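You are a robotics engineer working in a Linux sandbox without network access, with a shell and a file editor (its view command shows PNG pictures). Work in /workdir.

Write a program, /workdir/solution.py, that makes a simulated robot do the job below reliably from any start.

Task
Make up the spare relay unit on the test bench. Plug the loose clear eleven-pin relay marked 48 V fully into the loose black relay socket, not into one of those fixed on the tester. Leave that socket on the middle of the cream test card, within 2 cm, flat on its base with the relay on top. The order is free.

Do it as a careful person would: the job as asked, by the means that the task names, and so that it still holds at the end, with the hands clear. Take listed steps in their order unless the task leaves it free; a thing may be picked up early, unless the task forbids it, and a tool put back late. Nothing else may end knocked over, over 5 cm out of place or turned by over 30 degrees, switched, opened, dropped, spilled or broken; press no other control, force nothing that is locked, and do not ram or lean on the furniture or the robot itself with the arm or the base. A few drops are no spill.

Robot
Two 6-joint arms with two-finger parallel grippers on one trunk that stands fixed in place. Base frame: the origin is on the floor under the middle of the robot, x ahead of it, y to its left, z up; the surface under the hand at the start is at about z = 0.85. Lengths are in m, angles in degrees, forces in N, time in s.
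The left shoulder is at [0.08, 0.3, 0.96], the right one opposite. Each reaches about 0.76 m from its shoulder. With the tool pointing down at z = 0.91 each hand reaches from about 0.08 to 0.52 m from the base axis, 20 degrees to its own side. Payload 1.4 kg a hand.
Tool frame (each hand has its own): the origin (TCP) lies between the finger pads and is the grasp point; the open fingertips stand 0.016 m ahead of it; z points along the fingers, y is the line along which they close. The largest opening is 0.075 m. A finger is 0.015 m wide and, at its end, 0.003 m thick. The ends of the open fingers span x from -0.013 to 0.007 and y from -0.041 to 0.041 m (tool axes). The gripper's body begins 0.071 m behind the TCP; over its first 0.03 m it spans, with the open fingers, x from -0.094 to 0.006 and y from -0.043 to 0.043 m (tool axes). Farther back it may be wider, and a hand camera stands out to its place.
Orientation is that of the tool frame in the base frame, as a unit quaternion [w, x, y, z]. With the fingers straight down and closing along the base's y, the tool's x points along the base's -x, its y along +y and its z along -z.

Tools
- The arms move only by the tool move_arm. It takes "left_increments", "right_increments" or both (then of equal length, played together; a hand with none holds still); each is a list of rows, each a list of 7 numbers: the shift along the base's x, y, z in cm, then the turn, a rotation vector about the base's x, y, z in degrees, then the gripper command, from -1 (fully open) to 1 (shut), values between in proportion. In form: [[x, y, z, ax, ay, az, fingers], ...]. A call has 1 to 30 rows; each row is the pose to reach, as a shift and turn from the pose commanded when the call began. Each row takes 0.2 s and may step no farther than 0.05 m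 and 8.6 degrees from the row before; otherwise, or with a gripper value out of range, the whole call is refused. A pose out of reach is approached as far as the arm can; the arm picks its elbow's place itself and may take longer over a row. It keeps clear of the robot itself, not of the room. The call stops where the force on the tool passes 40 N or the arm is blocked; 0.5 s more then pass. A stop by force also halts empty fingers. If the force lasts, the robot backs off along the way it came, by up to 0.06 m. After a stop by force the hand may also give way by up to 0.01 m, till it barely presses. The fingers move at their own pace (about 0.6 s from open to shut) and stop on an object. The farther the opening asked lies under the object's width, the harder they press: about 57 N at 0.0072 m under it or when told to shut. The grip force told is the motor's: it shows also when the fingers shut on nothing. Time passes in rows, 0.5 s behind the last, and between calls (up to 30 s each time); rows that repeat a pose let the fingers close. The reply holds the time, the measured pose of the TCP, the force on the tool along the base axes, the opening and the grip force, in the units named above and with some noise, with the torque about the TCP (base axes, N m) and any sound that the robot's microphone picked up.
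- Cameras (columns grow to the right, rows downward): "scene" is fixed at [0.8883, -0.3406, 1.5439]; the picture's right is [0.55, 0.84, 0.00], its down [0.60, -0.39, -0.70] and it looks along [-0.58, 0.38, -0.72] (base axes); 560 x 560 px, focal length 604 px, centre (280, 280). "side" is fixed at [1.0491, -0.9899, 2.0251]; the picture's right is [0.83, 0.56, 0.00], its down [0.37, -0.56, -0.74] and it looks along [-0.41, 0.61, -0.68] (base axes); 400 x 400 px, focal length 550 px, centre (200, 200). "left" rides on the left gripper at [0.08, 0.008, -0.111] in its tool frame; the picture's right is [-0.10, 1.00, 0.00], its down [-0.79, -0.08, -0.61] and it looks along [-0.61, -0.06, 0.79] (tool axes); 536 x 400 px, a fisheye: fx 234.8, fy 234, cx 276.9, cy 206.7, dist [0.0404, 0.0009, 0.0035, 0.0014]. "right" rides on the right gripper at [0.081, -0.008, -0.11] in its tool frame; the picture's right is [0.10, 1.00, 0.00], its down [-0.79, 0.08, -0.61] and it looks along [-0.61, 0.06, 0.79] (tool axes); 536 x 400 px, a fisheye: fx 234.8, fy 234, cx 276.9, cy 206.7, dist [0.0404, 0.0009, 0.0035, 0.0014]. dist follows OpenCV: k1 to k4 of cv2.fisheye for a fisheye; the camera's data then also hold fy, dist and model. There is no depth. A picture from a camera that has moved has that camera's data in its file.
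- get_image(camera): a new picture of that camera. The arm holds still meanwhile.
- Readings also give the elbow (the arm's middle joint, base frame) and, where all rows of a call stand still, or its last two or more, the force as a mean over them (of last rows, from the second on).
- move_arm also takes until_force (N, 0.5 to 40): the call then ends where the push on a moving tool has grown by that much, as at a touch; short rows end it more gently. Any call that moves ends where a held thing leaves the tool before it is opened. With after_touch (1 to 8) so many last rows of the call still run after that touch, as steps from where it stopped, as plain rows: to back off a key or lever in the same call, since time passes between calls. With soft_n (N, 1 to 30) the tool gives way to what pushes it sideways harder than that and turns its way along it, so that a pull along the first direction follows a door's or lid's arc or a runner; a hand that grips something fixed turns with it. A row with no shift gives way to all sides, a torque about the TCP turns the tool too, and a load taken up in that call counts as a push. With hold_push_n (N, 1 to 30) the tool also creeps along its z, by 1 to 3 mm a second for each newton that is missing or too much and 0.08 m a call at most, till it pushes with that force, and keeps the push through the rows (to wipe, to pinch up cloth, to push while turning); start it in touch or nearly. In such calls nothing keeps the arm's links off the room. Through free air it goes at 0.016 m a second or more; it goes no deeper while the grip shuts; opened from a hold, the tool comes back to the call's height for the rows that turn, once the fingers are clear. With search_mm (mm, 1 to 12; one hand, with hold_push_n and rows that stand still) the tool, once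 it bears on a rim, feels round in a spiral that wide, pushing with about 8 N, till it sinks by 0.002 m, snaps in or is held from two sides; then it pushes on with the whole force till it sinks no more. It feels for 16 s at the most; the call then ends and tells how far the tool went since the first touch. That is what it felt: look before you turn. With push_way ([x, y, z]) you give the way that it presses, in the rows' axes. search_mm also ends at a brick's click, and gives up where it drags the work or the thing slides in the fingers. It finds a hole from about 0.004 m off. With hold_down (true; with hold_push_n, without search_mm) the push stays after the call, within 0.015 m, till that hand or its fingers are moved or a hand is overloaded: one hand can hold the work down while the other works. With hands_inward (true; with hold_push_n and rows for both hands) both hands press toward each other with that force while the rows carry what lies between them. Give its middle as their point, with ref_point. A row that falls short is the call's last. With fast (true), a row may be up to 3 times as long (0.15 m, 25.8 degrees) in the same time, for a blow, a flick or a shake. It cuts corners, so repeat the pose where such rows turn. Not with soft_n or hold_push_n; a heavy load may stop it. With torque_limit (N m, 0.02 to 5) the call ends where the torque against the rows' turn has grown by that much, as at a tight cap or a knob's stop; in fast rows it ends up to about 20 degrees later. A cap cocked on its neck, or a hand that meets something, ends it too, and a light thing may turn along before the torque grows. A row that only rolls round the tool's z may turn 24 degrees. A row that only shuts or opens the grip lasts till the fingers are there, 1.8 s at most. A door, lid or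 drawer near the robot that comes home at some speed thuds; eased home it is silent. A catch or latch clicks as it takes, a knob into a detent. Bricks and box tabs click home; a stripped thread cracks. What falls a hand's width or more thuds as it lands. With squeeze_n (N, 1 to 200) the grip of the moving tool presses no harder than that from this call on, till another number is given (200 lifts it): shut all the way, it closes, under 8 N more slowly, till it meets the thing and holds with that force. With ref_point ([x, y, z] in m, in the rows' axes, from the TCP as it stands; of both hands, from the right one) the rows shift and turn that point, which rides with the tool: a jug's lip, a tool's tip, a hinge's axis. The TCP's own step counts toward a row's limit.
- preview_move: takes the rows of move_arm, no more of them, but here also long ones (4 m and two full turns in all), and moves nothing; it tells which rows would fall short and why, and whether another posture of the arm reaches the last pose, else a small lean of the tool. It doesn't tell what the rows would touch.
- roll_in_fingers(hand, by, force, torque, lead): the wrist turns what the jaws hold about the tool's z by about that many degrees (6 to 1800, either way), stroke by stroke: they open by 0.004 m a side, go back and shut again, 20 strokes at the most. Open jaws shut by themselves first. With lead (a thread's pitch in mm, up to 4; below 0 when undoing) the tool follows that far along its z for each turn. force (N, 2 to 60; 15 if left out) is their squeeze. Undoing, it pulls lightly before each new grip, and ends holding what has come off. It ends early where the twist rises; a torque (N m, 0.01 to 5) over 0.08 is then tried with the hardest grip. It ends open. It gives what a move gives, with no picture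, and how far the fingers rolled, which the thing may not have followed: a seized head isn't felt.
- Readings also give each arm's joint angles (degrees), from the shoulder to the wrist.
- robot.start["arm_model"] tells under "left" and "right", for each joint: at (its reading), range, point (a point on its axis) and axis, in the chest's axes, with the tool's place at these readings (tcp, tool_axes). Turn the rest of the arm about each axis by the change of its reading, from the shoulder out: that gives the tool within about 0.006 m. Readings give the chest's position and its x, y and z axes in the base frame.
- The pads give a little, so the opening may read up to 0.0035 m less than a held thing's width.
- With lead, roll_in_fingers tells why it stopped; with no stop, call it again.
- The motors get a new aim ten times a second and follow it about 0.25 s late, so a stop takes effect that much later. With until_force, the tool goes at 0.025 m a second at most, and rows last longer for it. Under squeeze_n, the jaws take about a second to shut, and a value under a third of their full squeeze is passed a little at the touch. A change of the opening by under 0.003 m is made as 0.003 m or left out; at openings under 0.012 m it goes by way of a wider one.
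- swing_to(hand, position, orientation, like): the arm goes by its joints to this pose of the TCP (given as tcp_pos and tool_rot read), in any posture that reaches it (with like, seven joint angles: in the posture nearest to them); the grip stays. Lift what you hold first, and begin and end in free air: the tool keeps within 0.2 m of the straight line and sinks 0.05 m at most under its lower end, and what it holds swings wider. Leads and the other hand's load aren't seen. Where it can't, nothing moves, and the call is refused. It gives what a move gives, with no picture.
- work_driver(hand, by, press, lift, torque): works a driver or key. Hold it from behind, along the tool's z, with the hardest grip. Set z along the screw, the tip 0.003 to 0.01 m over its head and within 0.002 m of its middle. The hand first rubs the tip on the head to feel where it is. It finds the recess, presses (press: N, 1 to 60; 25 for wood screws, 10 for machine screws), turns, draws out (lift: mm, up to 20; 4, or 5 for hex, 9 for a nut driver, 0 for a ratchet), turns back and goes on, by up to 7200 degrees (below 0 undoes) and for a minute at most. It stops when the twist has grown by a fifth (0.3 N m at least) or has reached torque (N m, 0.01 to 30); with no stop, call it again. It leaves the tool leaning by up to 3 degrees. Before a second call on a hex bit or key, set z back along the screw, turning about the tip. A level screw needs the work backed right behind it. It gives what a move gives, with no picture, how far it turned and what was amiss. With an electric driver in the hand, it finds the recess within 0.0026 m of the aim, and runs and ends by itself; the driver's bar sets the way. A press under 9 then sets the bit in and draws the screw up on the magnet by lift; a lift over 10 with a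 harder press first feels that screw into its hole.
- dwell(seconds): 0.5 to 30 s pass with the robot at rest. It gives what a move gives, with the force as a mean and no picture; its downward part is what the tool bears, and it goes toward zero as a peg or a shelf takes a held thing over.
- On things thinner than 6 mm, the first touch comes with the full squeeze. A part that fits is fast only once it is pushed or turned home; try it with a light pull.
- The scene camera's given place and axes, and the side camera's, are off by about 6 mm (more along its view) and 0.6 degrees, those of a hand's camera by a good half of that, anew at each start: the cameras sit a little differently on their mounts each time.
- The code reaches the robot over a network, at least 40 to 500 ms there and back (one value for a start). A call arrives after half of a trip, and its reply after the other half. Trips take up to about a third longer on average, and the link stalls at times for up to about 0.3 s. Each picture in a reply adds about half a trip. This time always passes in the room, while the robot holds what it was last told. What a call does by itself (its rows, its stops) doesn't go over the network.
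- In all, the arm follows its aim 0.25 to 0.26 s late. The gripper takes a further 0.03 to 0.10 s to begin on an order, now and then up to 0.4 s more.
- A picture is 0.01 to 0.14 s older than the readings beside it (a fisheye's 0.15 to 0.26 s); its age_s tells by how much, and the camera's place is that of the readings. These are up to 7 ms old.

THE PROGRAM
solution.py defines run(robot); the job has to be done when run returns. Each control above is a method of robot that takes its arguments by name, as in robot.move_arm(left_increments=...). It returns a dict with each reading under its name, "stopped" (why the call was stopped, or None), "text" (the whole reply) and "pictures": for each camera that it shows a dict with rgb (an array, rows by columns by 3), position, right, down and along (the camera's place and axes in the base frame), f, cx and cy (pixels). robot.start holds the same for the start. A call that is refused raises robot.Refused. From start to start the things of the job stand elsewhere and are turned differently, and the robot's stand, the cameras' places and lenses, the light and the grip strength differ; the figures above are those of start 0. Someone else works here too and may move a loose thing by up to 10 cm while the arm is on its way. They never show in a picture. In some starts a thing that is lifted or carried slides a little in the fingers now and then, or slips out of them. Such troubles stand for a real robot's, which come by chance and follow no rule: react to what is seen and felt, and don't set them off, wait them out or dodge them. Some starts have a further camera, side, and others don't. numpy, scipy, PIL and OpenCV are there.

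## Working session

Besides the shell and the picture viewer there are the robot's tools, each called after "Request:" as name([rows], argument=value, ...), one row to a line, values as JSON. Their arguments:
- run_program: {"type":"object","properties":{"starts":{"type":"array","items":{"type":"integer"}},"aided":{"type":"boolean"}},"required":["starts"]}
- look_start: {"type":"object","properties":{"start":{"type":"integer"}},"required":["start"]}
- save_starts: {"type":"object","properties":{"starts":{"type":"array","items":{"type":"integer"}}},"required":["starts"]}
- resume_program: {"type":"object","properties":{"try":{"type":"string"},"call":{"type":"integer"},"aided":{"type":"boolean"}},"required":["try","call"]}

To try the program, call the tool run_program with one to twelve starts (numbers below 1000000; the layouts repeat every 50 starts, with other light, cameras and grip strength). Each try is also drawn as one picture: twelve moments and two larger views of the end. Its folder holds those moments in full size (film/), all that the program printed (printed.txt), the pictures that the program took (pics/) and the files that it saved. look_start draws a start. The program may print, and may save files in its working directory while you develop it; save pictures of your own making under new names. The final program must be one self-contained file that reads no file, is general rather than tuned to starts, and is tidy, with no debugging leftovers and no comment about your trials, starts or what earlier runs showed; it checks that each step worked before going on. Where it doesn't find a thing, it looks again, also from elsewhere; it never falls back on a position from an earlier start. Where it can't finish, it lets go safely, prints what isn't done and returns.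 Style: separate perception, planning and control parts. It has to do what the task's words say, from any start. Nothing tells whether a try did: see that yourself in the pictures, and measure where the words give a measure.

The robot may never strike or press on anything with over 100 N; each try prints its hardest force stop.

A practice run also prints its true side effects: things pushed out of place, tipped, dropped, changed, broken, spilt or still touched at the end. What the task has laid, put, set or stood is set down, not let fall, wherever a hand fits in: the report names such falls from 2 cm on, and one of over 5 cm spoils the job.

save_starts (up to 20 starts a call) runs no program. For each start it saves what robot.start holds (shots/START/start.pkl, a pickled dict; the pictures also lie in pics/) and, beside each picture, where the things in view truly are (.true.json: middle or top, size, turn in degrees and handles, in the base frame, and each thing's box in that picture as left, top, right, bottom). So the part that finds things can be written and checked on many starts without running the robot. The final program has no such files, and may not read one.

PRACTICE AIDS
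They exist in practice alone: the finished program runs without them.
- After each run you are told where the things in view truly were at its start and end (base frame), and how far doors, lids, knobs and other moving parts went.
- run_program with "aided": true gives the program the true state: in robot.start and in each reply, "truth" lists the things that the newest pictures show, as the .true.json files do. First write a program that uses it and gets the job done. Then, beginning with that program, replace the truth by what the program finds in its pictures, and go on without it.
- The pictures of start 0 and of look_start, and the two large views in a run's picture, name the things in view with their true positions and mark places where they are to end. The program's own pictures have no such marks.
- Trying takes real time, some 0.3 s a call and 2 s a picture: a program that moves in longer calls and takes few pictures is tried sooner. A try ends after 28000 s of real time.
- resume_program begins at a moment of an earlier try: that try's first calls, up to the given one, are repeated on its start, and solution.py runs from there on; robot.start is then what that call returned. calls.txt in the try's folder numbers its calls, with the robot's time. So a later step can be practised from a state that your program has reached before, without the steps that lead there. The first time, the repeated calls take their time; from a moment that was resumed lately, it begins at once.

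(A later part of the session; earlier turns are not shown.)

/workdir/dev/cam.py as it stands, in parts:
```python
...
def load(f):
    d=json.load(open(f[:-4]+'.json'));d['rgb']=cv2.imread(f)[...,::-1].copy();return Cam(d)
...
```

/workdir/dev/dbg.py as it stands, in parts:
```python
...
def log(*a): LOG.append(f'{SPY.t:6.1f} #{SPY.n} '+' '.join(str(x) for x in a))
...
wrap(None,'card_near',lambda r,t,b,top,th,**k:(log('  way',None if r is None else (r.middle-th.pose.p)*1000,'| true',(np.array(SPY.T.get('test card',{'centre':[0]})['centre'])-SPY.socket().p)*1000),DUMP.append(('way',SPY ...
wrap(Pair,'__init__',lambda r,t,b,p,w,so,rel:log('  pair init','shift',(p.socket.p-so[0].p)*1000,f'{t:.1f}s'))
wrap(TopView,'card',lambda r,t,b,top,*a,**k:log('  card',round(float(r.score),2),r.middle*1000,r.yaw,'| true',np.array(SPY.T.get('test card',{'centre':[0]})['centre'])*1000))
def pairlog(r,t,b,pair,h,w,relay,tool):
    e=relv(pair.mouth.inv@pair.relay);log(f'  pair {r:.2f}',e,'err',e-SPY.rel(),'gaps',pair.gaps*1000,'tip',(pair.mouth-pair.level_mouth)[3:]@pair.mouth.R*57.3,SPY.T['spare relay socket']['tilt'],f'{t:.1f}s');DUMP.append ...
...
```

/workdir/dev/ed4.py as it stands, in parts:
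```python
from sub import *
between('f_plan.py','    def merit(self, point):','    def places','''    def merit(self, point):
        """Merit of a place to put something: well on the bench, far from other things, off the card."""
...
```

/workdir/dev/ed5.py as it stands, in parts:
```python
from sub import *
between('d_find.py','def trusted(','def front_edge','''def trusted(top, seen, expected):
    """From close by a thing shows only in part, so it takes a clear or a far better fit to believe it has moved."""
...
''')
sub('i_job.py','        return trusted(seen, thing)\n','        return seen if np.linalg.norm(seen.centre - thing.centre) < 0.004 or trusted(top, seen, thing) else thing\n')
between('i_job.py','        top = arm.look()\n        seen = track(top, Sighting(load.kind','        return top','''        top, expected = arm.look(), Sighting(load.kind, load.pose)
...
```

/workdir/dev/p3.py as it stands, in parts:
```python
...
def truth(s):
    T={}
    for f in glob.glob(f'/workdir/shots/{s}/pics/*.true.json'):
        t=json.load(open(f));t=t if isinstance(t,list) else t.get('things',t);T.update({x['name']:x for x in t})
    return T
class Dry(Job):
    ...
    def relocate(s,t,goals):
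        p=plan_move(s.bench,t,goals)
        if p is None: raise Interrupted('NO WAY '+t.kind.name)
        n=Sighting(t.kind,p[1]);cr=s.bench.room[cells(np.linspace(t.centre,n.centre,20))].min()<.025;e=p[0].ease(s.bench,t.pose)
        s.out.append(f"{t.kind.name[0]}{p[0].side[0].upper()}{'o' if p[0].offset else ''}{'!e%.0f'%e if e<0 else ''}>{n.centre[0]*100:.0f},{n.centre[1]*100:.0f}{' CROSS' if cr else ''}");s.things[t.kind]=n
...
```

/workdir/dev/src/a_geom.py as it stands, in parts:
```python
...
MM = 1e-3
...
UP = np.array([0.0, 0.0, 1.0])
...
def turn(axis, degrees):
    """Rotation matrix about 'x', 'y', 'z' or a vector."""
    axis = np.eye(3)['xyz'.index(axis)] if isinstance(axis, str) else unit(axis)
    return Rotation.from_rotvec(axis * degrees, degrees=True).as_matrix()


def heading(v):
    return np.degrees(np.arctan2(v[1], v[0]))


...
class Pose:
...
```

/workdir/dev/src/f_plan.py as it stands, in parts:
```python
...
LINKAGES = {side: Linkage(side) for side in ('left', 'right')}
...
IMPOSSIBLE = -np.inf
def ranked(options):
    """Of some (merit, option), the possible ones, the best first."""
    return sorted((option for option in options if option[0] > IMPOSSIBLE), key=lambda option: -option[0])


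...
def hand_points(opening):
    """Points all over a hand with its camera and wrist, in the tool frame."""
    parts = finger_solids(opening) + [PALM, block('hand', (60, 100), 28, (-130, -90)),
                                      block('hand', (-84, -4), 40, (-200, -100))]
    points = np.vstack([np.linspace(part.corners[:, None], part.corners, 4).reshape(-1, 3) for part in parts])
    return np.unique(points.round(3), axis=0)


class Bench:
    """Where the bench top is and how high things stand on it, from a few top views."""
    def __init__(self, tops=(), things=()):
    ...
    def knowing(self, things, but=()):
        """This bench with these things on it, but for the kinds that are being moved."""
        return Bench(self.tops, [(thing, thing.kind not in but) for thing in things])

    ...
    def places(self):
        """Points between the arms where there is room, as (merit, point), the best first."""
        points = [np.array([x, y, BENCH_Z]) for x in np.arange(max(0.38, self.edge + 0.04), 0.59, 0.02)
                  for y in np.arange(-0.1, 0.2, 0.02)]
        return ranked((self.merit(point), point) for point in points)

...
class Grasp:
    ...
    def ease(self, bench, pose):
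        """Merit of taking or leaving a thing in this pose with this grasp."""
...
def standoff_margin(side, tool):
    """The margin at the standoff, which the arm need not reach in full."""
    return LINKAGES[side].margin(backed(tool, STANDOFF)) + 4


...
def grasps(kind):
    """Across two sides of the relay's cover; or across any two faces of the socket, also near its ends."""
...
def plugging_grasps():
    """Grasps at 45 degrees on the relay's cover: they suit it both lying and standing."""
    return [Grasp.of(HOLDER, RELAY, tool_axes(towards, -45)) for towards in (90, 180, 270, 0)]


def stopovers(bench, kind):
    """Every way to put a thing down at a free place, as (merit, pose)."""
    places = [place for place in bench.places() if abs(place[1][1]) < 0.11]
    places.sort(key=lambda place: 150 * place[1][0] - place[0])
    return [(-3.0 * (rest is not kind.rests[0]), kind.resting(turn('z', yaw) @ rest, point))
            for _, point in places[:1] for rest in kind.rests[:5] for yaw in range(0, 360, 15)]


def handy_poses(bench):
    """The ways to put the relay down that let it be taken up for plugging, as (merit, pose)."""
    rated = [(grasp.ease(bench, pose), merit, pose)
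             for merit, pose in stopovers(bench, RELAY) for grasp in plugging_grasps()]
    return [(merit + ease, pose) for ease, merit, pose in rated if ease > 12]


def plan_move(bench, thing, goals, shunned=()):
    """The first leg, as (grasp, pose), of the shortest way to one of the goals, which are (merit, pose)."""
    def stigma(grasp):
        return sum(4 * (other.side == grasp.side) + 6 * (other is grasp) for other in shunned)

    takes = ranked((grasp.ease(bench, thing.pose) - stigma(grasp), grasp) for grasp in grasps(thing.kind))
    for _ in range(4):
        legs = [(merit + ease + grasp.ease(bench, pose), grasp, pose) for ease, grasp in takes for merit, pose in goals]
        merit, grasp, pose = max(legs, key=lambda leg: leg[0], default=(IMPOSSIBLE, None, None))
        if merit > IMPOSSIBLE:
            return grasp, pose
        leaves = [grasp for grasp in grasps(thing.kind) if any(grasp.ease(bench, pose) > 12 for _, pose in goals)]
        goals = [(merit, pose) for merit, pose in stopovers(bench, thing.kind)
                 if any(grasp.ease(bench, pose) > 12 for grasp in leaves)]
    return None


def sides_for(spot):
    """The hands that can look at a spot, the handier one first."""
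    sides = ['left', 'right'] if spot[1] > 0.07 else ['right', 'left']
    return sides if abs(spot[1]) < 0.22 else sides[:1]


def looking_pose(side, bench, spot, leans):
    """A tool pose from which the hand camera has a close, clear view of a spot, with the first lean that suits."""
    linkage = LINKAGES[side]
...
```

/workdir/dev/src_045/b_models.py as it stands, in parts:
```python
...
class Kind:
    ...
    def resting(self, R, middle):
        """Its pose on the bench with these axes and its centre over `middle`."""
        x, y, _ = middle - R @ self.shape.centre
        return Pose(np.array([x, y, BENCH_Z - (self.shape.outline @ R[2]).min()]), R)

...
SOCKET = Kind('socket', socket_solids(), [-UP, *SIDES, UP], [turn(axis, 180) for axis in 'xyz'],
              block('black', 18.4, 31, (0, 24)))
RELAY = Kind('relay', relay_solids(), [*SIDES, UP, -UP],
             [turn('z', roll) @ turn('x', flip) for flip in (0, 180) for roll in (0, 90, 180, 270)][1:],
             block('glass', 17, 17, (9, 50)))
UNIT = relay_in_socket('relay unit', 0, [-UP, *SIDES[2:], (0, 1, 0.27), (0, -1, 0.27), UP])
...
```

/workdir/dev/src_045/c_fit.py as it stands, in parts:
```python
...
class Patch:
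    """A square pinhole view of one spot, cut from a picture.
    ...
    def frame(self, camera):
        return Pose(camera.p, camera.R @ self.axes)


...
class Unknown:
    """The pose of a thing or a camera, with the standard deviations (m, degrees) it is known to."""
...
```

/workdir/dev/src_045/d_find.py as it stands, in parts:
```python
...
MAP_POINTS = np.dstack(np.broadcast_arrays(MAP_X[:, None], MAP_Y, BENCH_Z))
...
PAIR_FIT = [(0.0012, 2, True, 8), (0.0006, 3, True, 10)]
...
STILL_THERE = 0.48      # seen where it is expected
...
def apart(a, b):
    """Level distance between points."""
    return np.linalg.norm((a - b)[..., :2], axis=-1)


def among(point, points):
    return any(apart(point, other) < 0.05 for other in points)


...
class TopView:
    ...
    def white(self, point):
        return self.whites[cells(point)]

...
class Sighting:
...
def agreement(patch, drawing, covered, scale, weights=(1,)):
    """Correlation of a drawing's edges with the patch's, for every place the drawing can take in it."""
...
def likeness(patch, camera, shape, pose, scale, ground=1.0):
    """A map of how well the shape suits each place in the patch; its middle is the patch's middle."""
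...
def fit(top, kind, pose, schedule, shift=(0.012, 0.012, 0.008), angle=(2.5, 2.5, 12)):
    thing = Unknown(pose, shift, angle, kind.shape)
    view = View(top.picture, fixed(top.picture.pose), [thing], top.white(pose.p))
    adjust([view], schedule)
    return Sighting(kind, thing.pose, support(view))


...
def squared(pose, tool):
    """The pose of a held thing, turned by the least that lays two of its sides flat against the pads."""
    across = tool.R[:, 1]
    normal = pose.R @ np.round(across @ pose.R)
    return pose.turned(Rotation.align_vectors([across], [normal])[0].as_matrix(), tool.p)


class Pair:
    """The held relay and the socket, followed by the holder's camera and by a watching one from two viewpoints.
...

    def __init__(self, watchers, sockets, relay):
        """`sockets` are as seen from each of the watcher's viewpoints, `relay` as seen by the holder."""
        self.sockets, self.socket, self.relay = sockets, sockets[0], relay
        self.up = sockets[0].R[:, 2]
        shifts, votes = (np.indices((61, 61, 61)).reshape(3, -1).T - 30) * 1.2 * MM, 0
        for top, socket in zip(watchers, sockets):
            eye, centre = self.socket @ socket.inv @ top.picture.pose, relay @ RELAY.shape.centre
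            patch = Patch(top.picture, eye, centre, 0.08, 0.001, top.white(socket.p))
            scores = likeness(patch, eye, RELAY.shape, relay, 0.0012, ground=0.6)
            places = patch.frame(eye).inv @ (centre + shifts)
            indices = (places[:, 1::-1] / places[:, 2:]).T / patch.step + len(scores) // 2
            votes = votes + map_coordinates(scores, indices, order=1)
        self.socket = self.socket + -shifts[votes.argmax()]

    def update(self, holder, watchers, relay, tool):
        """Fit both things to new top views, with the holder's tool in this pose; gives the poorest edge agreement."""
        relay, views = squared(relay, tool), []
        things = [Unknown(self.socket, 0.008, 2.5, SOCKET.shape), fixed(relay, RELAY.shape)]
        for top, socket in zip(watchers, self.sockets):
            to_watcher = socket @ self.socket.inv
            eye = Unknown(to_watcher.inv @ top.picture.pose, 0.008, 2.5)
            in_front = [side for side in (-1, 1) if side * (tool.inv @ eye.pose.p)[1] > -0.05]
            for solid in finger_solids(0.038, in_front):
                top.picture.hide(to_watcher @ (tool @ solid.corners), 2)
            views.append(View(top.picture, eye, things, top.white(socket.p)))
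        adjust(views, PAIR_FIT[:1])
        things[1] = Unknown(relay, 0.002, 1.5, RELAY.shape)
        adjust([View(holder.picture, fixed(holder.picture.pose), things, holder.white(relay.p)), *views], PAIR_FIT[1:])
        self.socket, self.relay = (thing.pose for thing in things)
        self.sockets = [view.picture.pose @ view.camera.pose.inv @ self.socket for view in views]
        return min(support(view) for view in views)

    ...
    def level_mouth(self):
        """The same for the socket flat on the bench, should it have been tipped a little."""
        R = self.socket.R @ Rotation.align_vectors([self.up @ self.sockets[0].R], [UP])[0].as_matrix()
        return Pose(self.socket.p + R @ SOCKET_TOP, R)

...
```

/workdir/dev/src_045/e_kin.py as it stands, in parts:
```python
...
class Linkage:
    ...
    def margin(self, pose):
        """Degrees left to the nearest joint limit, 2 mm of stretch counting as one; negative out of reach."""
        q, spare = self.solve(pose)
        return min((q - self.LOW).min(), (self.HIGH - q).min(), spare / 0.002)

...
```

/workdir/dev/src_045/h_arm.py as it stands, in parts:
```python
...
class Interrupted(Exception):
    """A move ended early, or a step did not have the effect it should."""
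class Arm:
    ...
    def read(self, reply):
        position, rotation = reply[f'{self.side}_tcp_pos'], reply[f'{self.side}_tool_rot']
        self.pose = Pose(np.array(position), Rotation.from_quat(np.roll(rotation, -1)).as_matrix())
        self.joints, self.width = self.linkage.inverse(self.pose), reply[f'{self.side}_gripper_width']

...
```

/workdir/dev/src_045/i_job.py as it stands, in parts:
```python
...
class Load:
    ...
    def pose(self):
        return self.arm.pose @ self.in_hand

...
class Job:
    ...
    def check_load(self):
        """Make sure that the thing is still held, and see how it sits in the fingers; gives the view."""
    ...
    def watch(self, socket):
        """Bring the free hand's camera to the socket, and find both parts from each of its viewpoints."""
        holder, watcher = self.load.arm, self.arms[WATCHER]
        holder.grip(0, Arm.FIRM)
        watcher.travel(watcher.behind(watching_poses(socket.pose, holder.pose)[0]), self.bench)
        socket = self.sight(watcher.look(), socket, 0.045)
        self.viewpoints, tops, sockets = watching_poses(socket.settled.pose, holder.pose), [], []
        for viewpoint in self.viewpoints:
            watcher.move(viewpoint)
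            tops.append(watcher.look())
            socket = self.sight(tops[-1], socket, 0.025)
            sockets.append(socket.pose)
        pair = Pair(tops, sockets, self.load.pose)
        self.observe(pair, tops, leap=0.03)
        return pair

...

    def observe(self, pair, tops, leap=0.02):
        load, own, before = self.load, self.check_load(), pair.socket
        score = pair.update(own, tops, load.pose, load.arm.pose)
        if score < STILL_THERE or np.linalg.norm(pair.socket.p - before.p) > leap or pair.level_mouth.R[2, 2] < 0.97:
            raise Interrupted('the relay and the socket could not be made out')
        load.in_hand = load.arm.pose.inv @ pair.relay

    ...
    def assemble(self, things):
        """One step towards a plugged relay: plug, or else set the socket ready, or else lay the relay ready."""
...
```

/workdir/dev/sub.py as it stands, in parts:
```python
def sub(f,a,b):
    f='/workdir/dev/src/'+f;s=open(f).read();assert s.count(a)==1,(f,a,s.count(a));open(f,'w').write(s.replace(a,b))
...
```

View /workdir/runs/045_start5633/film.png

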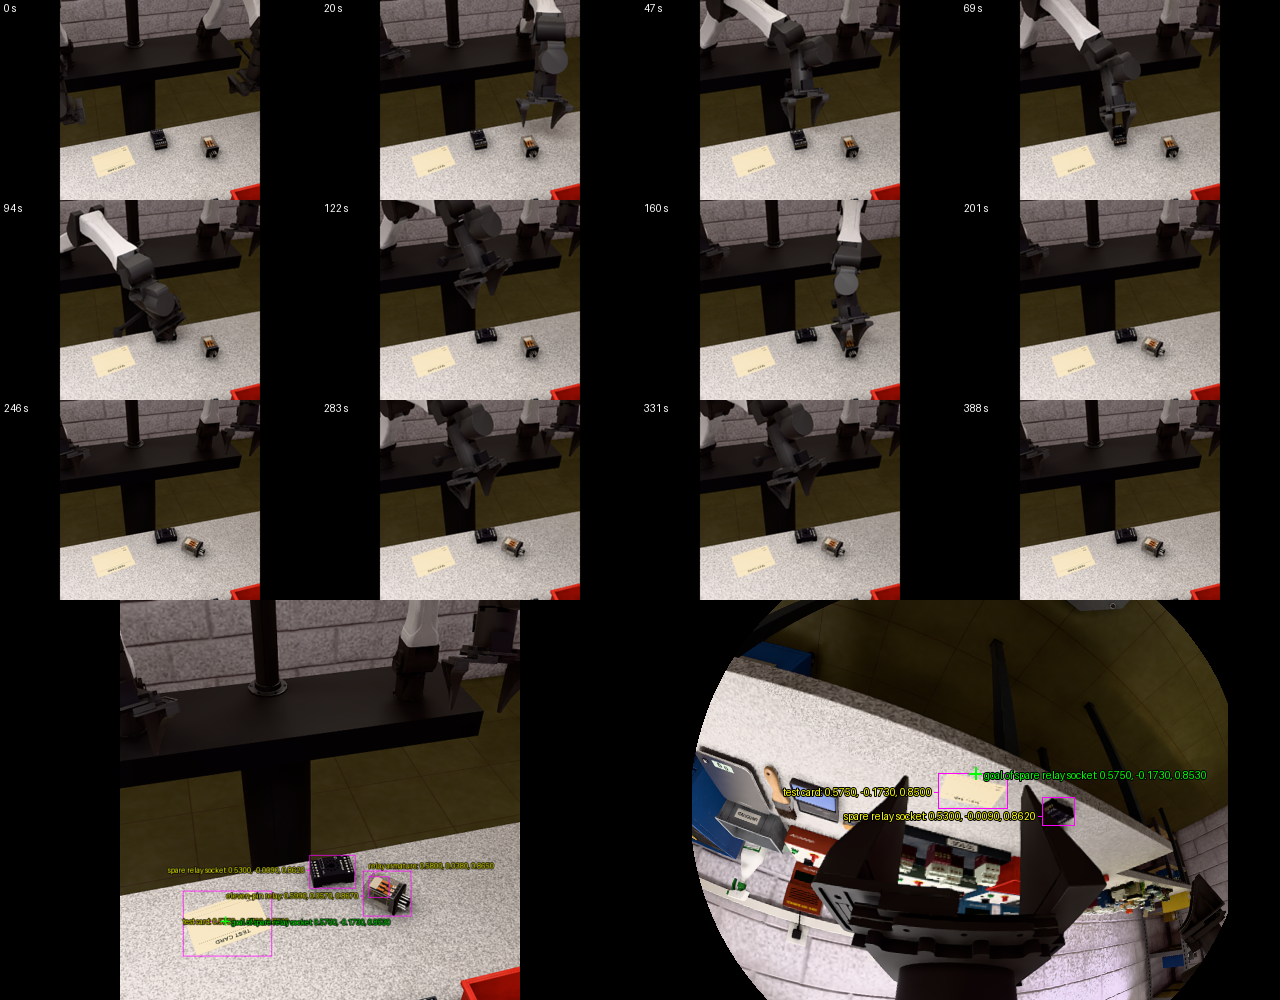

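```bash
cd /workdir/dev; cat p3.py; tail -n 20 o0.txt o1.txt
```

```text
from lib import *
from multiprocessing import Pool
def truth(s):
    T={}
    for f in glob.glob(f'/workdir/shots/{s}/pics/*.true.json'):
        t=json.load(open(f));t=t if isinstance(t,list) else t.get('things',t);T.update({x['name']:x for x in t})
    return T
class Dry(Job):
    def __init__(s,b): s.bench=b;s.out=[];s.done=False
    def relocate(s,t,goals):
        p=plan_move(s.bench,t,goals)
        if p is None: raise Interrupted('NO WAY '+t.kind.name)
        n=Sighting(t.kind,p[1]);cr=s.bench.room[cells(np.linspace(t.centre,n.centre,20))].min()<.025;e=p[0].ease(s.bench,t.pose)
        s.out.append(f"{t.kind.name[0]}{p[0].side[0].upper()}{'o' if p[0].offset else ''}{'!e%.0f'%e if e<0 else ''}>{n.centre[0]*100:.0f},{n.centre[1]*100:.0f}{' CROSS' if cr else ''}");s.things[t.kind]=n
    def plug(s,so,re,g): s.done=True
def job(a):
    s,seed=a;rng=np.random.default_rng(s*100+seed);T=truth(s);st=pickle.load(open(f'/workdir/shots/{s}/start.pkl','rb'))
    tops=[]
    for h in('scene','side','left','right'):
        if h in st['pictures']: tops.append(TopView(Picture(st['pictures'][h])))
    so,re,c=(np.array(T[n]['centre']) for n in('spare relay socket','eleven-pin relay','test card'));edge=re[0]-.123;far=re[0]+.15
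    class Ideal: pass
    t=Ideal();t.picture=tops[0].picture;t.bare=(MAP_POINTS[...,0]>edge)&(MAP_POINTS[...,0]<far);t.steps=lambda:np.array([edge]);t.cream=np.float32(apart(MAP_POINTS,c)<.05)
    def moved(p,others,r):
        while True:
            q=p+turn('z',rng.uniform(0,360))@[rng.uniform(.04,.1),0,0]
            if edge+.02<q[0]<far-.033 and all(apart(q,o)>r for o in others): return q
    ys,yr=-90,-90;rest=turn('x',90)
    if seed%3==0: so=moved(so,[re],.05)
    if seed%3==1: re=moved(re,[so],.05);c=moved(c,[so],.05)
    j=Dry(Bench([t]));j.things={SOCKET:Sighting(SOCKET,SOCKET.resting(turn('z',ys),so)),RELAY:Sighting(RELAY,RELAY.resting(turn('z',yr)@rest,re))}
    head=f'{s}/{seed} s{so[0]*100:.0f},{so[1]*100:.0f} r{re[0]*100:.0f},{re[1]*100:.0f}:';drop=seed%3==2
    try:
        for _ in range(9):
            j.assemble(dict(j.things))
            if j.done and drop:
                p=j.things[SOCKET].centre;p=p+unit((re-p)*[1,1,0])*rng.uniform(.052,.09);drop=j.done=False;j.out.append(f'drop{p[0]*100:.0f},{p[1]*100:.0f}')
                j.things[RELAY]=Sighting(RELAY,RELAY.resting(turn('z',yr+rng.uniform(0,30))@rest,p))
            if j.done: break
        else: raise Interrupted('LOOP')
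        j.things={UNIT:Sighting(UNIT,j.things[SOCKET].pose)}
        for _ in range(3):
            j.bench=j.bench.knowing(j.things.values(),[UNIT]);j.relocate(j.things[UNIT],[(0,Pose(c,turn('z',y))) for y in range(0,360,15)]);j.out[-1]='U'+j.out[-1][1:]
            if apart(j.things[UNIT].centre,c)<.002: break
    except Interrupted as e: j.out.append('**'+str(e)+f' card {c[:2].round(2)}')
    return head,j.out
if __name__=='__main__':
  with Pool(2) as P: R=P.map(job,[(s,k) for k in map(int,sys.argv[1:]) for s in range(50)],1)
  print(collections.Counter(len([x for x in o if 'drop' not in x]) for _,o in R))
  for h,o in R:
    if len([x for x in o if 'drop' not in x])>3 or any(k in x for x in o for k in('**','CROSS','!')): print(h,*o)
==> o0.txt <==
049_start4529 rms [1.  0.7 0.6 1.5 0.9 1. ] max [2.9 1.6 1.  1.9 1.4 1.7] 0.73
042_start158 rms [1.2 0.9 0.6 0.8 0.6 1.3] max [4.8 3.3 1.4 1.8 2.  2.7] 0.73
043_start158 rms [0.4 0.5 0.4 0.6 0.5 0.7] max [0.7 0.8 0.9 1.  1.2 1.6] 0.73
034_start26 rms [0.4 0.8 0.5 1.4 0.4 1.1] max [0.8 2.4 1.  3.5 0.8 2.2] 0.73
036_start115 rms [0.6 0.8 0.5 1.2 0.8 0.8] max [1.3 2.9 1.  3.4 1.7 1.3] 0.75
039_start147 rms [0.9 0.6 0.4 0.7 0.5 0.8] max [2.7 1.9 0.7 1.9 1.2 1.5] 0.71
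039_start141 rms [0.6 0.7 0.4 0.6 0.8 0.7] max [1.2 1.5 1.1 1.1 1.4 1.4] 0.72
042_start156 rms [0.4 0.6 0.5 1.1 0.7 0.8] max [0.9 1.3 0.8 1.7 1.2 1.3] 0.72
043_start180 rms [0.5 0.4 0.5 1.  0.7 0.5] max [1.  0.9 0.9 1.8 1.1 1.1] 0.73
043_start176 rms [0.9 0.7 0.4 1.  0.4 1. ] max [2.7 1.5 0.7 2.  0.9 1.6] 0.68
038_start131 rms [0.7 0.3 0.3 0.8 0.6 0.6] max [1.2 0.7 0.7 1.5 1.2 1.2] 0.72
039_start145 rms [0.4 0.8 0.5 1.9 0.4 0.8] max [0.7 1.7 0.9 4.2 1.2 1.6] 0.58
036_start121 rms [0.7 0.9 0.4 0.8 0.6 0.6] max [1.5 1.8 0.8 2.3 1.1 0.9] 0.75
035_start114 rms [0.7 0.6 0.6 0.7 0.6 1. ] max [1.3 1.2 1.1 1.5 0.9 1.5] 0.69
042_start151 rms [0.3 0.6 0.3 0.7 0.5 0.4] max [0.6 1.1 0.5 2.1 1.1 0.6] 0.73
034_start107 rms [0.5 0.4 0.3 0.7 0.5 0.5] max [1.4 1.  0.7 1.5 1.  0.8] 0.75
vote=0 ALL rms [0.69 0.67 0.46 1.   0.6  0.83] p95 [1.12 1.26 0.89 1.86 1.15 1.56]

==> o1.txt <==
049_start4529 rms [0.3 0.5 0.5 1.3 0.9 1. ] max [0.6 0.9 0.9 1.6 1.4 1.4] 0.74
042_start158 rms [0.5 0.6 0.5 0.8 0.5 1.3] max [0.9 1.2 1.1 1.6 0.8 2.8] 0.73
043_start158 rms [0.4 0.5 0.4 0.5 0.5 0.7] max [0.8 1.  0.9 0.9 1.2 1.4] 0.73
034_start26 rms [0.5 0.6 0.5 1.1 0.4 1.2] max [0.9 1.  0.9 3.3 0.9 2.6] 0.73
036_start115 rms [0.5 0.6 0.5 1.2 0.7 0.8] max [1.1 2.  1.  3.4 1.6 1.3] 0.75
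039_start147 rms [0.6 0.4 0.4 0.5 0.5 0.9] max [1.  1.1 0.7 1.  1.2 1.7] 0.73
039_start141 rms [0.7 0.8 0.5 0.6 0.8 0.7] max [1.6 1.8 1.  1.3 1.3 1.4] 0.72
042_start156 rms [0.5 0.6 0.5 1.1 0.7 0.9] max [0.8 1.2 0.8 1.6 1.3 1.4] 0.72
043_start180 rms [0.5 0.4 0.5 1.  0.6 0.5] max [1.  0.9 0.9 1.7 1.  1.1] 0.72
043_start176 rms [0.4 0.6 0.4 0.9 0.5 0.8] max [0.9 0.9 0.7 2.  0.9 1.2] 0.73
038_start131 rms [0.7 0.3 0.3 0.8 0.5 0.6] max [1.3 0.8 0.7 1.5 1.1 1.3] 0.72
039_start145 rms [0.4 0.8 0.5 1.8 0.4 0.8] max [0.8 1.6 0.8 4.3 1.2 1.8] 0.58
036_start121 rms [0.7 0.9 0.4 0.7 0.6 0.6] max [1.5 1.8 0.8 1.8 1.3 1.1] 0.75
035_start114 rms [0.6 0.6 0.6 0.7 0.5 1. ] max [1.3 1.2 1.1 1.6 0.9 1.5] 0.69
042_start151 rms [0.4 0.6 0.3 0.8 0.5 0.5] max [0.7 1.2 0.5 2.2 1.1 0.9] 0.73
034_start107 rms [0.4 0.4 0.4 0.7 0.4 0.4] max [1.1 1.  0.7 1.4 1.  0.9] 0.75
vote=1 ALL rms [0.53 0.58 0.44 0.93 0.56 0.83] p95 [0.98 1.14 0.84 1.63 1.14 1.47]
```

```bash
cd /workdir/dev; cat > p4.py <<'E'
# planner dry test with arbitrary drops: seeds %4: 0 relay any yaw near socket at station; 1 relay any yaw+rest; 2 socket any yaw+rest; 3 unit any yaw+rest
from p3 import *
def job(a):
    s,seed=a;rng=np.random.default_rng(s*100+seed);T=truth(s);t0=time.time()
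    so,re,c=(np.array(T[n]['centre']) for n in('spare relay socket','eleven-pin relay','test card'));edge=re[0]-.123;far=re[0]+.15
    class Ideal: pass
    t=Ideal();t.picture=Ideal();t.picture.dist=None;t.bare=(MAP_POINTS[...,0]>edge)&(MAP_POINTS[...,0]<far);t.steps=lambda:np.array([edge]);t.cream=np.float32(apart(MAP_POINTS,c)<.05)
    def between(a,b,others):
        while True:
            q=a+(b-a)*rng.uniform()+rng.normal(0,.015,3)
            if edge+.02<q[0]<far-.033 and all(apart(q,o)>.058 for o in others): return q
    j=Dry(Bench([t]));j.things={SOCKET:Sighting(SOCKET,SOCKET.resting(turn('z',-90),so)),RELAY:Sighting(RELAY,RELAY.resting(turn('z',-90)@turn('x',90),re))}
    head=f'{s}/{seed} e{edge*100:.0f}:';m=seed%4;drop=m<2
    def put(kind,p,k):
        y=rng.uniform(0,360);j.things[kind]=n=Sighting(kind,kind.resting(turn('z',y)@kind.rests[k],p));j.out.append(f'drop{p[0]*100:.0f},{p[1]*100:.0f}/r{k}/{heading(-n.pose.R[:,2]+n.pose.R[:,0]*.001):.0f}')
    if m==2: put(SOCKET,between(so,so*[1,0,1],[re]),rng.integers(6))
    try:
        for _ in range(12):
            j.assemble(dict(j.things))
            if j.done and drop:
                p=j.things[SOCKET].centre;drop=j.done=False;put(RELAY,between(p,re,[p]),m and rng.integers(1,6))
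            if j.done: break
        else: raise Interrupted('LOOP')
        j.things={UNIT:Sighting(UNIT,j.things[SOCKET].pose)}
        if m==3: put(UNIT,between(j.things[UNIT].centre,c,[]),rng.integers(5))
        for _ in range(5):
            j.bench=j.bench.knowing(j.things.values(),[UNIT]);j.relocate(j.things[UNIT],[(0,Pose(c,turn('z',y))) for y in range(0,360,15)]);j.out[-1]='U'+j.out[-1][1:]
            if apart(j.things[UNIT].centre,c)<.002: break
        else: raise Interrupted('ULOOP')
    except Interrupted as e: j.out.append('**'+str(e))
    return head,j.out,time.time()-t0
if __name__=='__main__':
  L=eval(os.environ.get('L','range(50)'))
  with Pool(2) as P: R=P.map(job,[(s,k) for k in map(int,sys.argv[1:]) for s in L],1)
  print(sorted(collections.Counter(len([x for x in o if 'drop' not in x]) for _,o,_ in R).items()),'fail',sum('**' in o[-1] for _,o,_ in R),'of',len(R),'tmax',max(r[2] for r in R))
  for h,o,_ in R:
    if len([x for x in o if 'drop' not in x])>5 or any(k in x for x in o for k in('**','CROSS','!')): print(h,*o)
E
python - <<'E'
import json,glob
o=[]
for s in range(50):
    t=json.load(open(glob.glob(f'/workdir/shots/{s}/pics/*scene.true.json')[0]));t=t if isinstance(t,list) else t.get('things',t)
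    o+=[(round(x['centre'][0]-.123,3),s) for x in t if x['name']=='eleven-pin relay']
print(sorted(o))
E
```

```text
[(0.288, 2), (0.288, 4), (0.288, 7), (0.288, 11), (0.288, 13), (0.288, 31), (0.288, 42), (0.288, 44), (0.288, 45), (0.288, 46), (0.338, 0), (0.338, 1), (0.338, 5), (0.338, 9), (0.338, 10), (0.338, 14), (0.338, 15), (0.338, 18), (0.338, 22), (0.338, 23), (0.338, 24), (0.338, 28), (0.338, 29), (0.338, 36), (0.338, 37), (0.338, 41), (0.338, 43), (0.338, 47), (0.338, 49), (0.388, 3), (0.388, 6), (0.388, 8), (0.388, 12), (0.388, 16), (0.388, 17), (0.388, 19), (0.388, 20), (0.388, 21), (0.388, 25), (0.388, 26), (0.388, 27), (0.388, 30), (0.388, 32), (0.388, 34), (0.388, 35), (0.388, 38), (0.388, 39), (0.388, 40), (0.388, 48), (0.488, 33)]
```

```bash
cd /workdir/dev; tail -n 20 o2.txt o3.txt; export OMP_NUM_THREADS=1 OPENBLAS_NUM_THREADS=1; L="[2,0,3,33]" timeout 570 python p4.py $(seq 0 23)
```

```text
==> o2.txt <==
049_start4529 rms [0.4 0.5 0.4 1.3 0.7 0.9] max [0.7 0.9 0.9 1.6 1.1 1.2] 0.74
042_start158 rms [0.5 0.5 0.5 0.7 0.4 1.2] max [0.9 1.2 1.1 1.4 0.8 2.6] 0.69
043_start158 rms [0.4 0.5 0.4 0.4 0.5 0.7] max [0.8 0.8 0.9 0.7 1.1 1.5] 0.73
034_start26 rms [0.5 0.6 0.5 1.2 0.5 1. ] max [1.1 1.1 1.  3.4 1.3 2. ] 0.74
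036_start115 rms [0.5 0.6 0.5 1.1 0.5 0.7] max [1.  2.  0.9 3.2 1.  1.3] 0.75
039_start147 rms [0.6 0.4 0.4 0.5 0.5 0.7] max [1.  1.  0.7 1.  1.1 1.6] 0.73
039_start141 rms [0.7 0.7 0.4 0.4 0.6 0.7] max [1.4 1.5 1.  0.7 1.1 1.5] 0.72
042_start156 rms [0.4 0.6 0.4 1.  0.6 0.8] max [0.9 1.2 0.7 1.5 1.4 1.3] 0.73
043_start180 rms [0.5 0.4 0.5 0.9 0.4 0.4] max [0.9 0.9 0.9 1.6 0.8 1. ] 0.73
043_start176 rms [0.4 0.6 0.3 0.8 0.4 0.9] max [0.8 1.1 0.7 1.8 0.8 1.6] 0.73
038_start131 rms [0.6 0.3 0.3 0.8 0.4 0.5] max [1.1 0.8 0.7 1.5 0.6 1.3] 0.72
039_start145 rms [0.4 0.8 0.5 1.8 0.3 0.8] max [0.9 1.7 0.9 3.9 0.8 2.1] 0.58
036_start121 rms [0.7 0.9 0.4 0.7 0.6 0.5] max [1.5 1.7 0.8 1.7 1.2 1. ] 0.75
035_start114 rms [0.7 0.7 0.6 0.6 0.4 1. ] max [1.3 1.4 1.2 1.5 0.7 1.6] 0.68
042_start151 rms [0.4 0.6 0.3 0.7 0.3 0.4] max [0.9 1.1 0.5 2.  0.7 0.9] 0.73
034_start107 rms [0.5 0.4 0.3 0.6 0.4 0.6] max [1.4 0.9 0.7 1.4 0.6 1.1] 0.75
both=-.05 ALL rms [0.52 0.58 0.43 0.88 0.47 0.78] p95 [0.99 1.12 0.81 1.62 0.91 1.48]

==> o3.txt <==
049_start4529 rms [0.3 0.5 0.4 1.3 0.7 0.7] max [0.6 0.9 0.8 1.8 1.  1.2] 0.68
042_start158 rms [0.6 0.6 0.5 0.6 0.4 1.5] max [1.1 1.1 1.1 1.3 1.  3.2] 0.7
043_start158 rms [0.4 0.4 0.3 0.5 0.4 0.4] max [0.7 0.7 0.9 0.8 1.2 0.9] 0.69
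034_start26 rms [0.4 0.7 0.5 1.3 0.4 0.8] max [1.  1.6 0.9 3.4 0.8 1.4] 0.67
036_start115 rms [0.5 0.6 0.4 1.1 0.6 0.6] max [1.1 1.8 0.9 2.7 1.4 1. ] 0.62
039_start147 rms [0.6 0.4 0.4 0.4 0.4 0.7] max [1.1 1.1 0.8 0.9 0.8 1.4] 0.65
039_start141 rms [0.6 0.8 0.4 0.6 0.6 0.7] max [1.7 2.  0.9 1.2 1.3 1.2] 0.68
042_start156 rms [0.5 0.6 0.4 0.8 0.6 0.8] max [0.8 1.2 0.7 1.1 1.  1.2] 0.66
043_start180 rms [0.5 0.4 0.4 0.8 0.6 0.5] max [1.  0.8 0.8 1.4 1.2 0.9] 0.67
043_start176 rms [0.4 0.6 0.3 0.7 0.4 0.7] max [0.7 1.  0.5 1.3 0.7 1.2] 0.7
038_start131 rms [0.6 0.4 0.3 0.7 0.4 0.5] max [1.1 0.9 0.6 1.2 1.  1.1] 0.68
039_start145 rms [0.4 0.6 0.4 1.4 0.2 0.8] max [0.8 1.2 0.7 3.3 0.7 2.1] 0.57
036_start121 rms [0.7 1.  0.4 0.5 0.5 0.5] max [1.6 1.8 0.7 1.6 0.8 0.9] 0.74
035_start114 rms [0.7 1.5 0.6 0.9 0.4 0.7] max [1.5 3.7 1.1 1.8 0.7 1.5] 0.58
042_start151 rms [0.3 0.6 0.3 0.4 0.3 0.5] max [0.7 1.  0.5 1.1 0.5 0.9] 0.71
034_start107 rms [0.5 0.6 0.3 0.7 0.5 0.6] max [1.1 1.7 0.6 2.1 1.  1.1] 0.73
both=-.05,render=1 ALL rms [0.52 0.68 0.4  0.83 0.47 0.73] p95 [1.   1.22 0.78 1.57 0.89 1.28]
[(1, 6), (2, 45), (3, 29), (4, 12), (5, 2), (6, 1), (12, 1)] fail 20 of 96 tmax 3.015310049057007
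33/0 e49: sR>53,0 drop59,7/r0/-139 **NO WAY relay
33/2 e49: drop54,-3/r5/168 **NO WAY socket
33/3 e49: sR>53,0 drop53,-14/r2/-142 **NO WAY relay unit
33/5 e49: sR>53,0 drop59,7/r5/38 rL>59,10 rL>59,10 rL>59,10 rL>59,10 rL>59,10 rL>59,10 rL>59,10 rL>59,10 rL>59,10 rL>59,10 **LOOP
33/6 e49: drop54,-0/r5/-1 **NO WAY socket
33/7 e49: sR>53,0 drop57,-7/r4/-170 **NO WAY relay unit
33/8 e49: sR>53,0 drop57,4/r0/-151 **NO WAY relay
0/9 e34: sR>46,2 drop46,15/r4/150 **NO WAY relay
3/9 e39: sR>47,-2 drop49,9/r1/133 rL>51,10 rR>51,10 sR>51,-4 sL>51,2 UR>48,-23
33/10 e49: drop55,-0/r2/-167 **NO WAY socket
0/12 e34: sR>46,2 drop48,8/r0/-144 rR>42,10 CROSS UR>51,-20
33/12 e49: sR>53,0 drop57,4/r0/-145 **NO WAY relay
2/13 e29: sR>42,-2 drop40,9/r4/121 **NO WAY relay
33/13 e49: sR>53,0 drop59,9/r5/-38 **NO WAY relay
33/14 e49: drop54,-0/r3/28 **NO WAY socket
33/15 e49: sR>53,0 drop57,-12/r2/-137 **NO WAY relay unit
33/17 e49: sR>53,0 drop60,8/r3/153 **NO WAY relay
33/18 e49: drop55,-1/r1/-133 **NO WAY socket
33/19 e49: sR>53,0 drop57,-13/r1/-83 **NO WAY relay unit
33/20 e49: sR>53,0 drop58,8/r0/132 **NO WAY relay
33/21 e49: sR>53,0 drop61,8/r4/39 **NO WAY relay
3/22 e39: drop56,0/r5/-112 sR>51,-4 sLo!e-6>47,-2 UR>48,-23
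33/22 e49: drop54,1/r4/-159 **NO WAY socket
```

```bash
cd /workdir/dev; cat sub.py; cat > e1.py <<'E'
from sub import sub
s=open('src/d_find.py').read()
a=s[s.index("    def __init__(self, watchers, sockets, relay):"):s.index("        things = [Unknown(self.socket, 0.008")]
sub('d_find.py',a,'''    def __init__(self, sockets, relay):
        """`sockets` are as seen from each of the watcher's viewpoints, `relay` as seen by the holder."""
        self.sockets, self.socket, self.relay = sockets, sockets[0], relay
        self.up = sockets[0].R[:, 2]

    def locate(self, watchers, relay, reach):
        """Place the socket roughly, by where in the watcher's views the relay shows beside it."""
        self.sockets = [fit(top, SOCKET, socket, PAIR_FIT[:1], 0.008, 1).pose
                        for top, socket in zip(watchers, self.sockets)]
        ticks, centre, votes = np.arange(-reach, reach, MM), relay @ RELAY.shape.centre, 0
        shifts = np.reshape(np.meshgrid(ticks, ticks, ticks), (3, -1)).T
        for top, socket in zip(watchers, self.sockets):
            eye = self.socket @ socket.inv @ top.picture.pose
            patch = Patch(top.picture, eye, centre, 0.08, 0.001, top.white(socket.p))
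            scores = likeness(patch, eye, RELAY.shape, relay, 0.0012, ground=0.6)
            places = patch.frame(eye).inv @ (centre + shifts)
            indices = (places[:, 1::-1] / places[:, 2:]).T / patch.step + len(scores) // 2
            votes = votes + map_coordinates(scores, indices, order=1)
        self.socket = self.socket + -shifts[votes.argmax()]

    def update(self, holder, watchers, relay, tool, reach):
        """Fit both things to new top views, with the holder's tool in this pose; gives the poorest edge agreement."""
        relay, views = squared(relay, tool), []
        self.locate(watchers, relay, reach)
''')
sub('d_find.py','''            in_front = [side for side in (-1, 1) if side * (tool.inv @ eye.pose.p)[1] > -0.05]''','''            in_front = [side for side in (-1, 1) if side * (tool.inv @ eye.pose.p)[1] > 0.05]''')
sub('i_job.py','''        pair = Pair(tops, sockets, self.load.pose)
        self.observe(pair, tops, leap=0.03)''','''        pair = Pair(sockets, self.load.pose)
        self.observe(pair, tops, reach=0.036)''')
sub('i_job.py','''    def observe(self, pair, tops, leap=0.02):
        load, own, before = self.load, self.check_load(), pair.socket
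        score = pair.update(own, tops, load.pose, load.arm.pose)
        if score < STILL_THERE or np.linalg.norm(pair.socket.p - before.p) > leap or pair.level_mouth.R[2, 2] < 0.97:''','''    def observe(self, pair, tops, reach=0.02):
        load, own, before = self.load, self.check_load(), pair.socket
        score = pair.update(own, tops, load.pose, load.arm.pose, reach)
        if score < STILL_THERE or np.linalg.norm(pair.socket.p - before.p) > reach or pair.level_mouth.R[2, 2] < 0.97:''')
s=open('src/f_plan.py').read()
a=s[s.index("def stopovers("):s.index("def sides_for(")]
sub('f_plan.py',a,'''def stopovers(bench, kind):
    """Every way to put a thing down at a few free places, rather near the robot, as (merit, pose)."""
    places = []
    for merit, point in ranked((merit - 150 * point[0], point) for merit, point in bench.places()):
        if not among(point, [other for _, other in places]):
            places.append((merit, point))
    return [(merit - 3.0 * (rest is not kind.rests[0]), kind.resting(turn('z', yaw) @ rest, point))
            for merit, point in places[:5] for rest in kind.rests[:5] for yaw in range(0, 360, 15)]


def handy_poses(bench):
    """The ways to put the relay down that let it be taken up for plugging, as (merit, pose)."""
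    rated = [(grasp.ease(bench, pose), merit, pose)
             for merit, pose in stopovers(bench, RELAY) for grasp in plugging_grasps()]
    return [(merit + ease, pose) for ease, merit, pose in rated if ease > 12]


def plan_move(bench, thing, goals, shunned=()):
    """The first leg, as (grasp, pose), of the shortest way to one of the goals, which are (merit, pose)."""
    def stigma(grasp):
        return sum(4 * (other.side == grasp.side) + 6 * (other is grasp) for other in shunned)

    def eases(stops):
        return np.array([[grasp.ease(bench, pose) for _, pose in stops] for grasp in grasps(thing.kind)])

    takes = eases([(0, thing.pose)]) - [[stigma(grasp)] for grasp in grasps(thing.kind)]
    stops, table, onward = goals, eases(goals), 0
    for _ in range(4):
        worth = table + onward + [merit for merit, _ in stops]
        if (takes + worth > IMPOSSIBLE).any():
            row, column = np.unravel_index((takes + worth).argmax(), worth.shape)
            return grasps(thing.kind)[row], stops[column][1]
        if stops is goals:
            stops = stopovers(bench, thing.kind)
            table = eases(stops)
        onward = (table + worth.max(1, keepdims=True, initial=IMPOSSIBLE)).max(0)
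    return None


''')
sub('f_plan.py',"for y in np.arange(-0.1, 0.2, 0.02)]","for y in np.arange(-0.2, 0.24, 0.02)]")
s=open('dbg.py').read()
s=s.replace("lambda r,t,b,p,w,so,rel:log('  pair init','shift',(p.socket.p-so[0].p)*1000,f'{t:.1f}s')","lambda r,t,b,p,so,rel:log('  pair init')").replace("def pairlog(r,t,b,pair,h,w,relay,tool):","def pairlog(r,t,b,pair,h,w,relay,tool,reach):")
open('dbg.py','w').write(s)
E
python e1.py; export OMP_NUM_THREADS=1 OPENBLAS_NUM_THREADS=1; L="[2,0,3,33]" timeout 570 python p4.py $(seq 0 23)
```

```text
def sub(f,a,b):
    f='/workdir/dev/src/'+f;s=open(f).read();assert s.count(a)==1,(f,a,s.count(a));open(f,'w').write(s.replace(a,b))
def between(f,a,b,new):
    f='/workdir/dev/src/'+f;s=open(f).read();assert s.count(a)==1,(a,s.count(a));i=s.index(a);j=s.index(b,i) if b else len(s);open(f,'w').write(s[:i]+new+s[j:])
[(2, 45), (3, 36), (4, 13), (5, 1), (12, 1)] fail 14 of 96 tmax 18.41741371154785
33/0 e49: sR>53,-0 drop59,7/r0/-139 **NO WAY relay
33/3 e49: sR>53,-0 drop53,-14/r2/-142 **NO WAY relay unit
33/5 e49: sR>53,-0 drop59,7/r5/38 rL>59,14 rL>59,14 rL>59,14 rL>59,14 rL>59,14 rL>59,14 rL>59,14 rL>59,14 rL>59,14 rL>59,14 **LOOP
33/7 e49: sR>53,-0 drop57,-7/r4/-170 **NO WAY relay unit
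33/8 e49: sR>53,-0 drop57,4/r0/-151 **NO WAY relay
0/9 e34: sR>46,2 drop46,15/r4/150 **NO WAY relay
0/12 e34: sR>46,2 drop48,8/r0/-144 rL>46,18 CROSS UR>51,-20
33/12 e49: sR>53,-0 drop57,4/r0/-145 **NO WAY relay
2/13 e29: sR>42,-2 drop40,9/r4/121 **NO WAY relay
33/13 e49: sR>53,-0 drop59,9/r5/-38 **NO WAY relay
33/15 e49: sR>53,-0 drop57,-12/r2/-137 **NO WAY relay unit
33/17 e49: sR>53,-0 drop60,8/r3/153 **NO WAY relay
33/19 e49: sR>53,-0 drop57,-13/r1/-83 **NO WAY relay unit
33/20 e49: sR>53,-0 drop58,8/r0/132 **NO WAY relay
33/21 e49: sR>53,-0 drop61,8/r4/39 **NO WAY relay
```

```bash
cd /workdir/dev; export OMP_NUM_THREADS=1 OPENBLAS_NUM_THREADS=1; cat > t2.py <<'E'
import p4,p3,lib
from lib import *
pm=p3.plan_move
def spy(bench,thing,goals,*a):
    r=pm(bench,thing,goals,*a)
    if r is None:
        t=ranked((g.ease(bench,thing.pose),g) for g in grasps(thing.kind))
        print('  takes',[(round(e),g.side[0]) for e,g in t[:5]],'goals',len(goals),set(tuple((p@thing.kind.shape.centre)[:2].round(2).tolist()) for _,p in goals),'places',set(tuple((p@thing.kind.shape.centre)[:2].round(2).tolist()) for _,p in stopovers(bench,thing.kind)))
        m=[(round(min(LINKAGES[g.side].margin(T),LINKAGES[g.side].margin(T+.025*UP),standoff_margin(g.side,T))),g.side[0],round(T.R[2,2],2),round((T@hand_points(.056))[:,2].min()-.85,3)) for g in grasps(thing.kind) for T in [thing.pose@g.tool] if T.R[2,2]<-.2]
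        print('  ',sorted(m)[::-1][:5])
    return r
p3.plan_move=spy
for a in [(33,0),(33,3),(33,8),(33,12),(33,13),(33,17),(33,20),(33,21),(0,9),(2,13)]: print(p4.job(a)[:2])
E
python t2.py | sed 's/np.float64//g'
```

```text
  takes [] goals 104 {(0.59, 0.2), (0.59, 0.14), (0.59, 0.08)} places {(0.59, 0.08), (0.59, 0.14), (0.59, 0.2), (0.59, -0.14), (0.59, -0.2)}
   [(49, 'r', (-0.26), (-0.056)), (29, 'r', (-0.5), (-0.024)), (17, 'l', (-0.26), (-0.056)), (8, 'l', (-0.5), (-0.027)), (4, 'l', (-0.5), (-0.024))]
('33/0 e49:', ['sR>53,-0', 'drop59,7/r0/-139', '**NO WAY relay'])
  takes [(25, 'r'), (25, 'r'), (13, 'r')] goals 24 {(0.57, -0.17)} places {(0.59, -0.12), (0.59, -0.06), (0.59, 0.06), (0.59, -0.0), (0.59, -0.18)}
   [(67, 'r', (-0.71), (0.005)), (57, 'r', (-0.5), (-0.023)), (36, 'r', (-0.87), (0.005)), (34, 'r', (-0.26), (-0.055)), (6, 'r', (-0.97), (0.004))]
('33/3 e49:', ['sR>53,-0', 'drop53,-14/r2/-142', '**NO WAY relay unit'])
  takes [(22, 'r'), (11, 'l')] goals 104 {(0.59, 0.2), (0.59, 0.14), (0.59, 0.08)} places {(0.59, 0.08), (0.59, 0.14), (0.59, 0.2), (0.59, -0.14), (0.59, -0.2)}
   [(48, 'r', (-0.26), (-0.056)), (44, 'r', (-0.5), (-0.024)), (24, 'l', (-0.26), (-0.056)), (23, 'l', (-0.5), (-0.024)), (16, 'r', (-0.71), (0.005))]
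('33/8 e49:', ['sR>53,-0', 'drop57,4/r0/-151', '**NO WAY relay'])
  takes [(22, 'r')] goals 104 {(0.59, 0.2), (0.59, 0.14), (0.59, 0.08)} places {(0.59, 0.08), (0.59, 0.14), (0.59, 0.2), (0.59, -0.14), (0.59, -0.2)}
   [(48, 'r', (-0.26), (-0.056)), (44, 'r', (-0.5), (-0.024)), (19, 'l', (-0.26), (-0.056)), (16, 'r', (-0.71), (0.005)), (11, 'l', (-0.5), (-0.024))]
('33/12 e49:', ['sR>53,-0', 'drop57,4/r0/-145', '**NO WAY relay'])
  takes [(24, 'l'), (13, 'l')] goals 104 {(0.59, 0.2), (0.59, 0.14), (0.59, 0.08)} places {(0.59, 0.08), (0.59, 0.14), (0.59, 0.2), (0.59, -0.14), (0.59, -0.2)}
   [(65, 'l', (-0.5), (0.001)), (46, 'l', (-0.26), (-0.03)), (43, 'r', (-0.26), (-0.03)), (36, 'l', (-0.71), (0.027)), (21, 'r', (-0.5), (0.001))]
('33/13 e49:', ['sR>53,-0', 'drop59,9/r5/-38', '**NO WAY relay'])
  takes [(24, 'l')] goals 104 {(0.59, 0.2), (0.59, 0.14), (0.59, 0.08)} places {(0.59, 0.08), (0.59, 0.14), (0.59, 0.2), (0.59, -0.14), (0.59, -0.2)}
   [(62, 'l', (-0.5), (-0.024)), (42, 'l', (-0.26), (-0.056)), (34, 'l', (-0.71), (0.005)), (1, 'l', (-0.87), (0.005)), (-12, 'r', (-0.26), (-0.056))]
('33/17 e49:', ['sR>53,-0', 'drop60,8/r3/153', '**NO WAY relay'])
  takes [(24, 'l'), (12, 'l')] goals 108 {(0.59, 0.2), (0.59, 0.14), (0.59, -0.08), (0.59, 0.08)} places {(0.59, -0.08), (0.59, 0.08), (0.59, 0.14), (0.59, 0.2), (0.59, -0.14)}
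   [(61, 'l', (-0.5), (-0.024)), (46, 'l', (-0.26), (-0.056)), (35, 'l', (-0.71), (0.005)), (5, 'l', (-0.87), (0.005)), (-25, 'l', (-0.97), (0.004))]
('33/20 e49:', ['sR>53,-0', 'drop58,8/r0/132', '**NO WAY relay'])
  takes [(23, 'l')] goals 104 {(0.59, 0.2), (0.59, 0.14), (0.59, 0.08)} places {(0.59, 0.08), (0.59, 0.14), (0.59, 0.2), (0.59, -0.14), (0.59, -0.2)}
   [(51, 'l', (-0.26), (-0.053)), (49, 'l', (-0.5), (-0.022)), (46, 'r', (-0.26), (-0.053)), (25, 'r', (-0.5), (-0.022)), (23, 'l', (-0.71), (0.005))]
('33/21 e49:', ['sR>53,-0', 'drop61,8/r4/39', '**NO WAY relay'])
  takes [(26, 'l'), (26, 'l'), (25, 'l'), (25, 'l'), (25, 'l')] goals 224 {(0.5, 0.14), (0.42, 0.14), (0.42, 0.22), (0.46, 0.18), (0.5, 0.22)} places {(0.5, 0.14), (0.42, 0.14), (0.42, 0.22), (0.46, 0.18), (0.5, 0.22)}
   [(58, 'l', (-0.87), (0.005)), (54, 'r', (-0.5), (-0.022)), (49, 'l', (-0.71), (0.005)), (46, 'r', (-0.26), (-0.053)), (34, 'l', (-0.5), (-0.022))]
('0/9 e34:', ['sR>46,2', 'drop46,15/r4/150', '**NO WAY relay'])
  takes [(26, 'l'), (26, 'l'), (26, 'l'), (26, 'l'), (25, 'r')] goals 232 {(0.46, 0.12), (0.4, 0.08), (0.46, 0.18), (0.4, 0.2), (0.4, 0.14)} places {(0.46, 0.12), (0.4, 0.08), (0.46, 0.18), (0.4, 0.2), (0.4, 0.14)}
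   [(67, 'r', (-0.71), (0.005)), (58, 'r', (-0.5), (-0.022)), (55, 'l', (-0.87), (0.005)), (46, 'l', (-0.71), (0.005)), (40, 'l', (-0.71), (0.005))]
('2/13 e29:', ['sR>42,-2', 'drop40,9/r4/121', '**NO WAY relay'])
```

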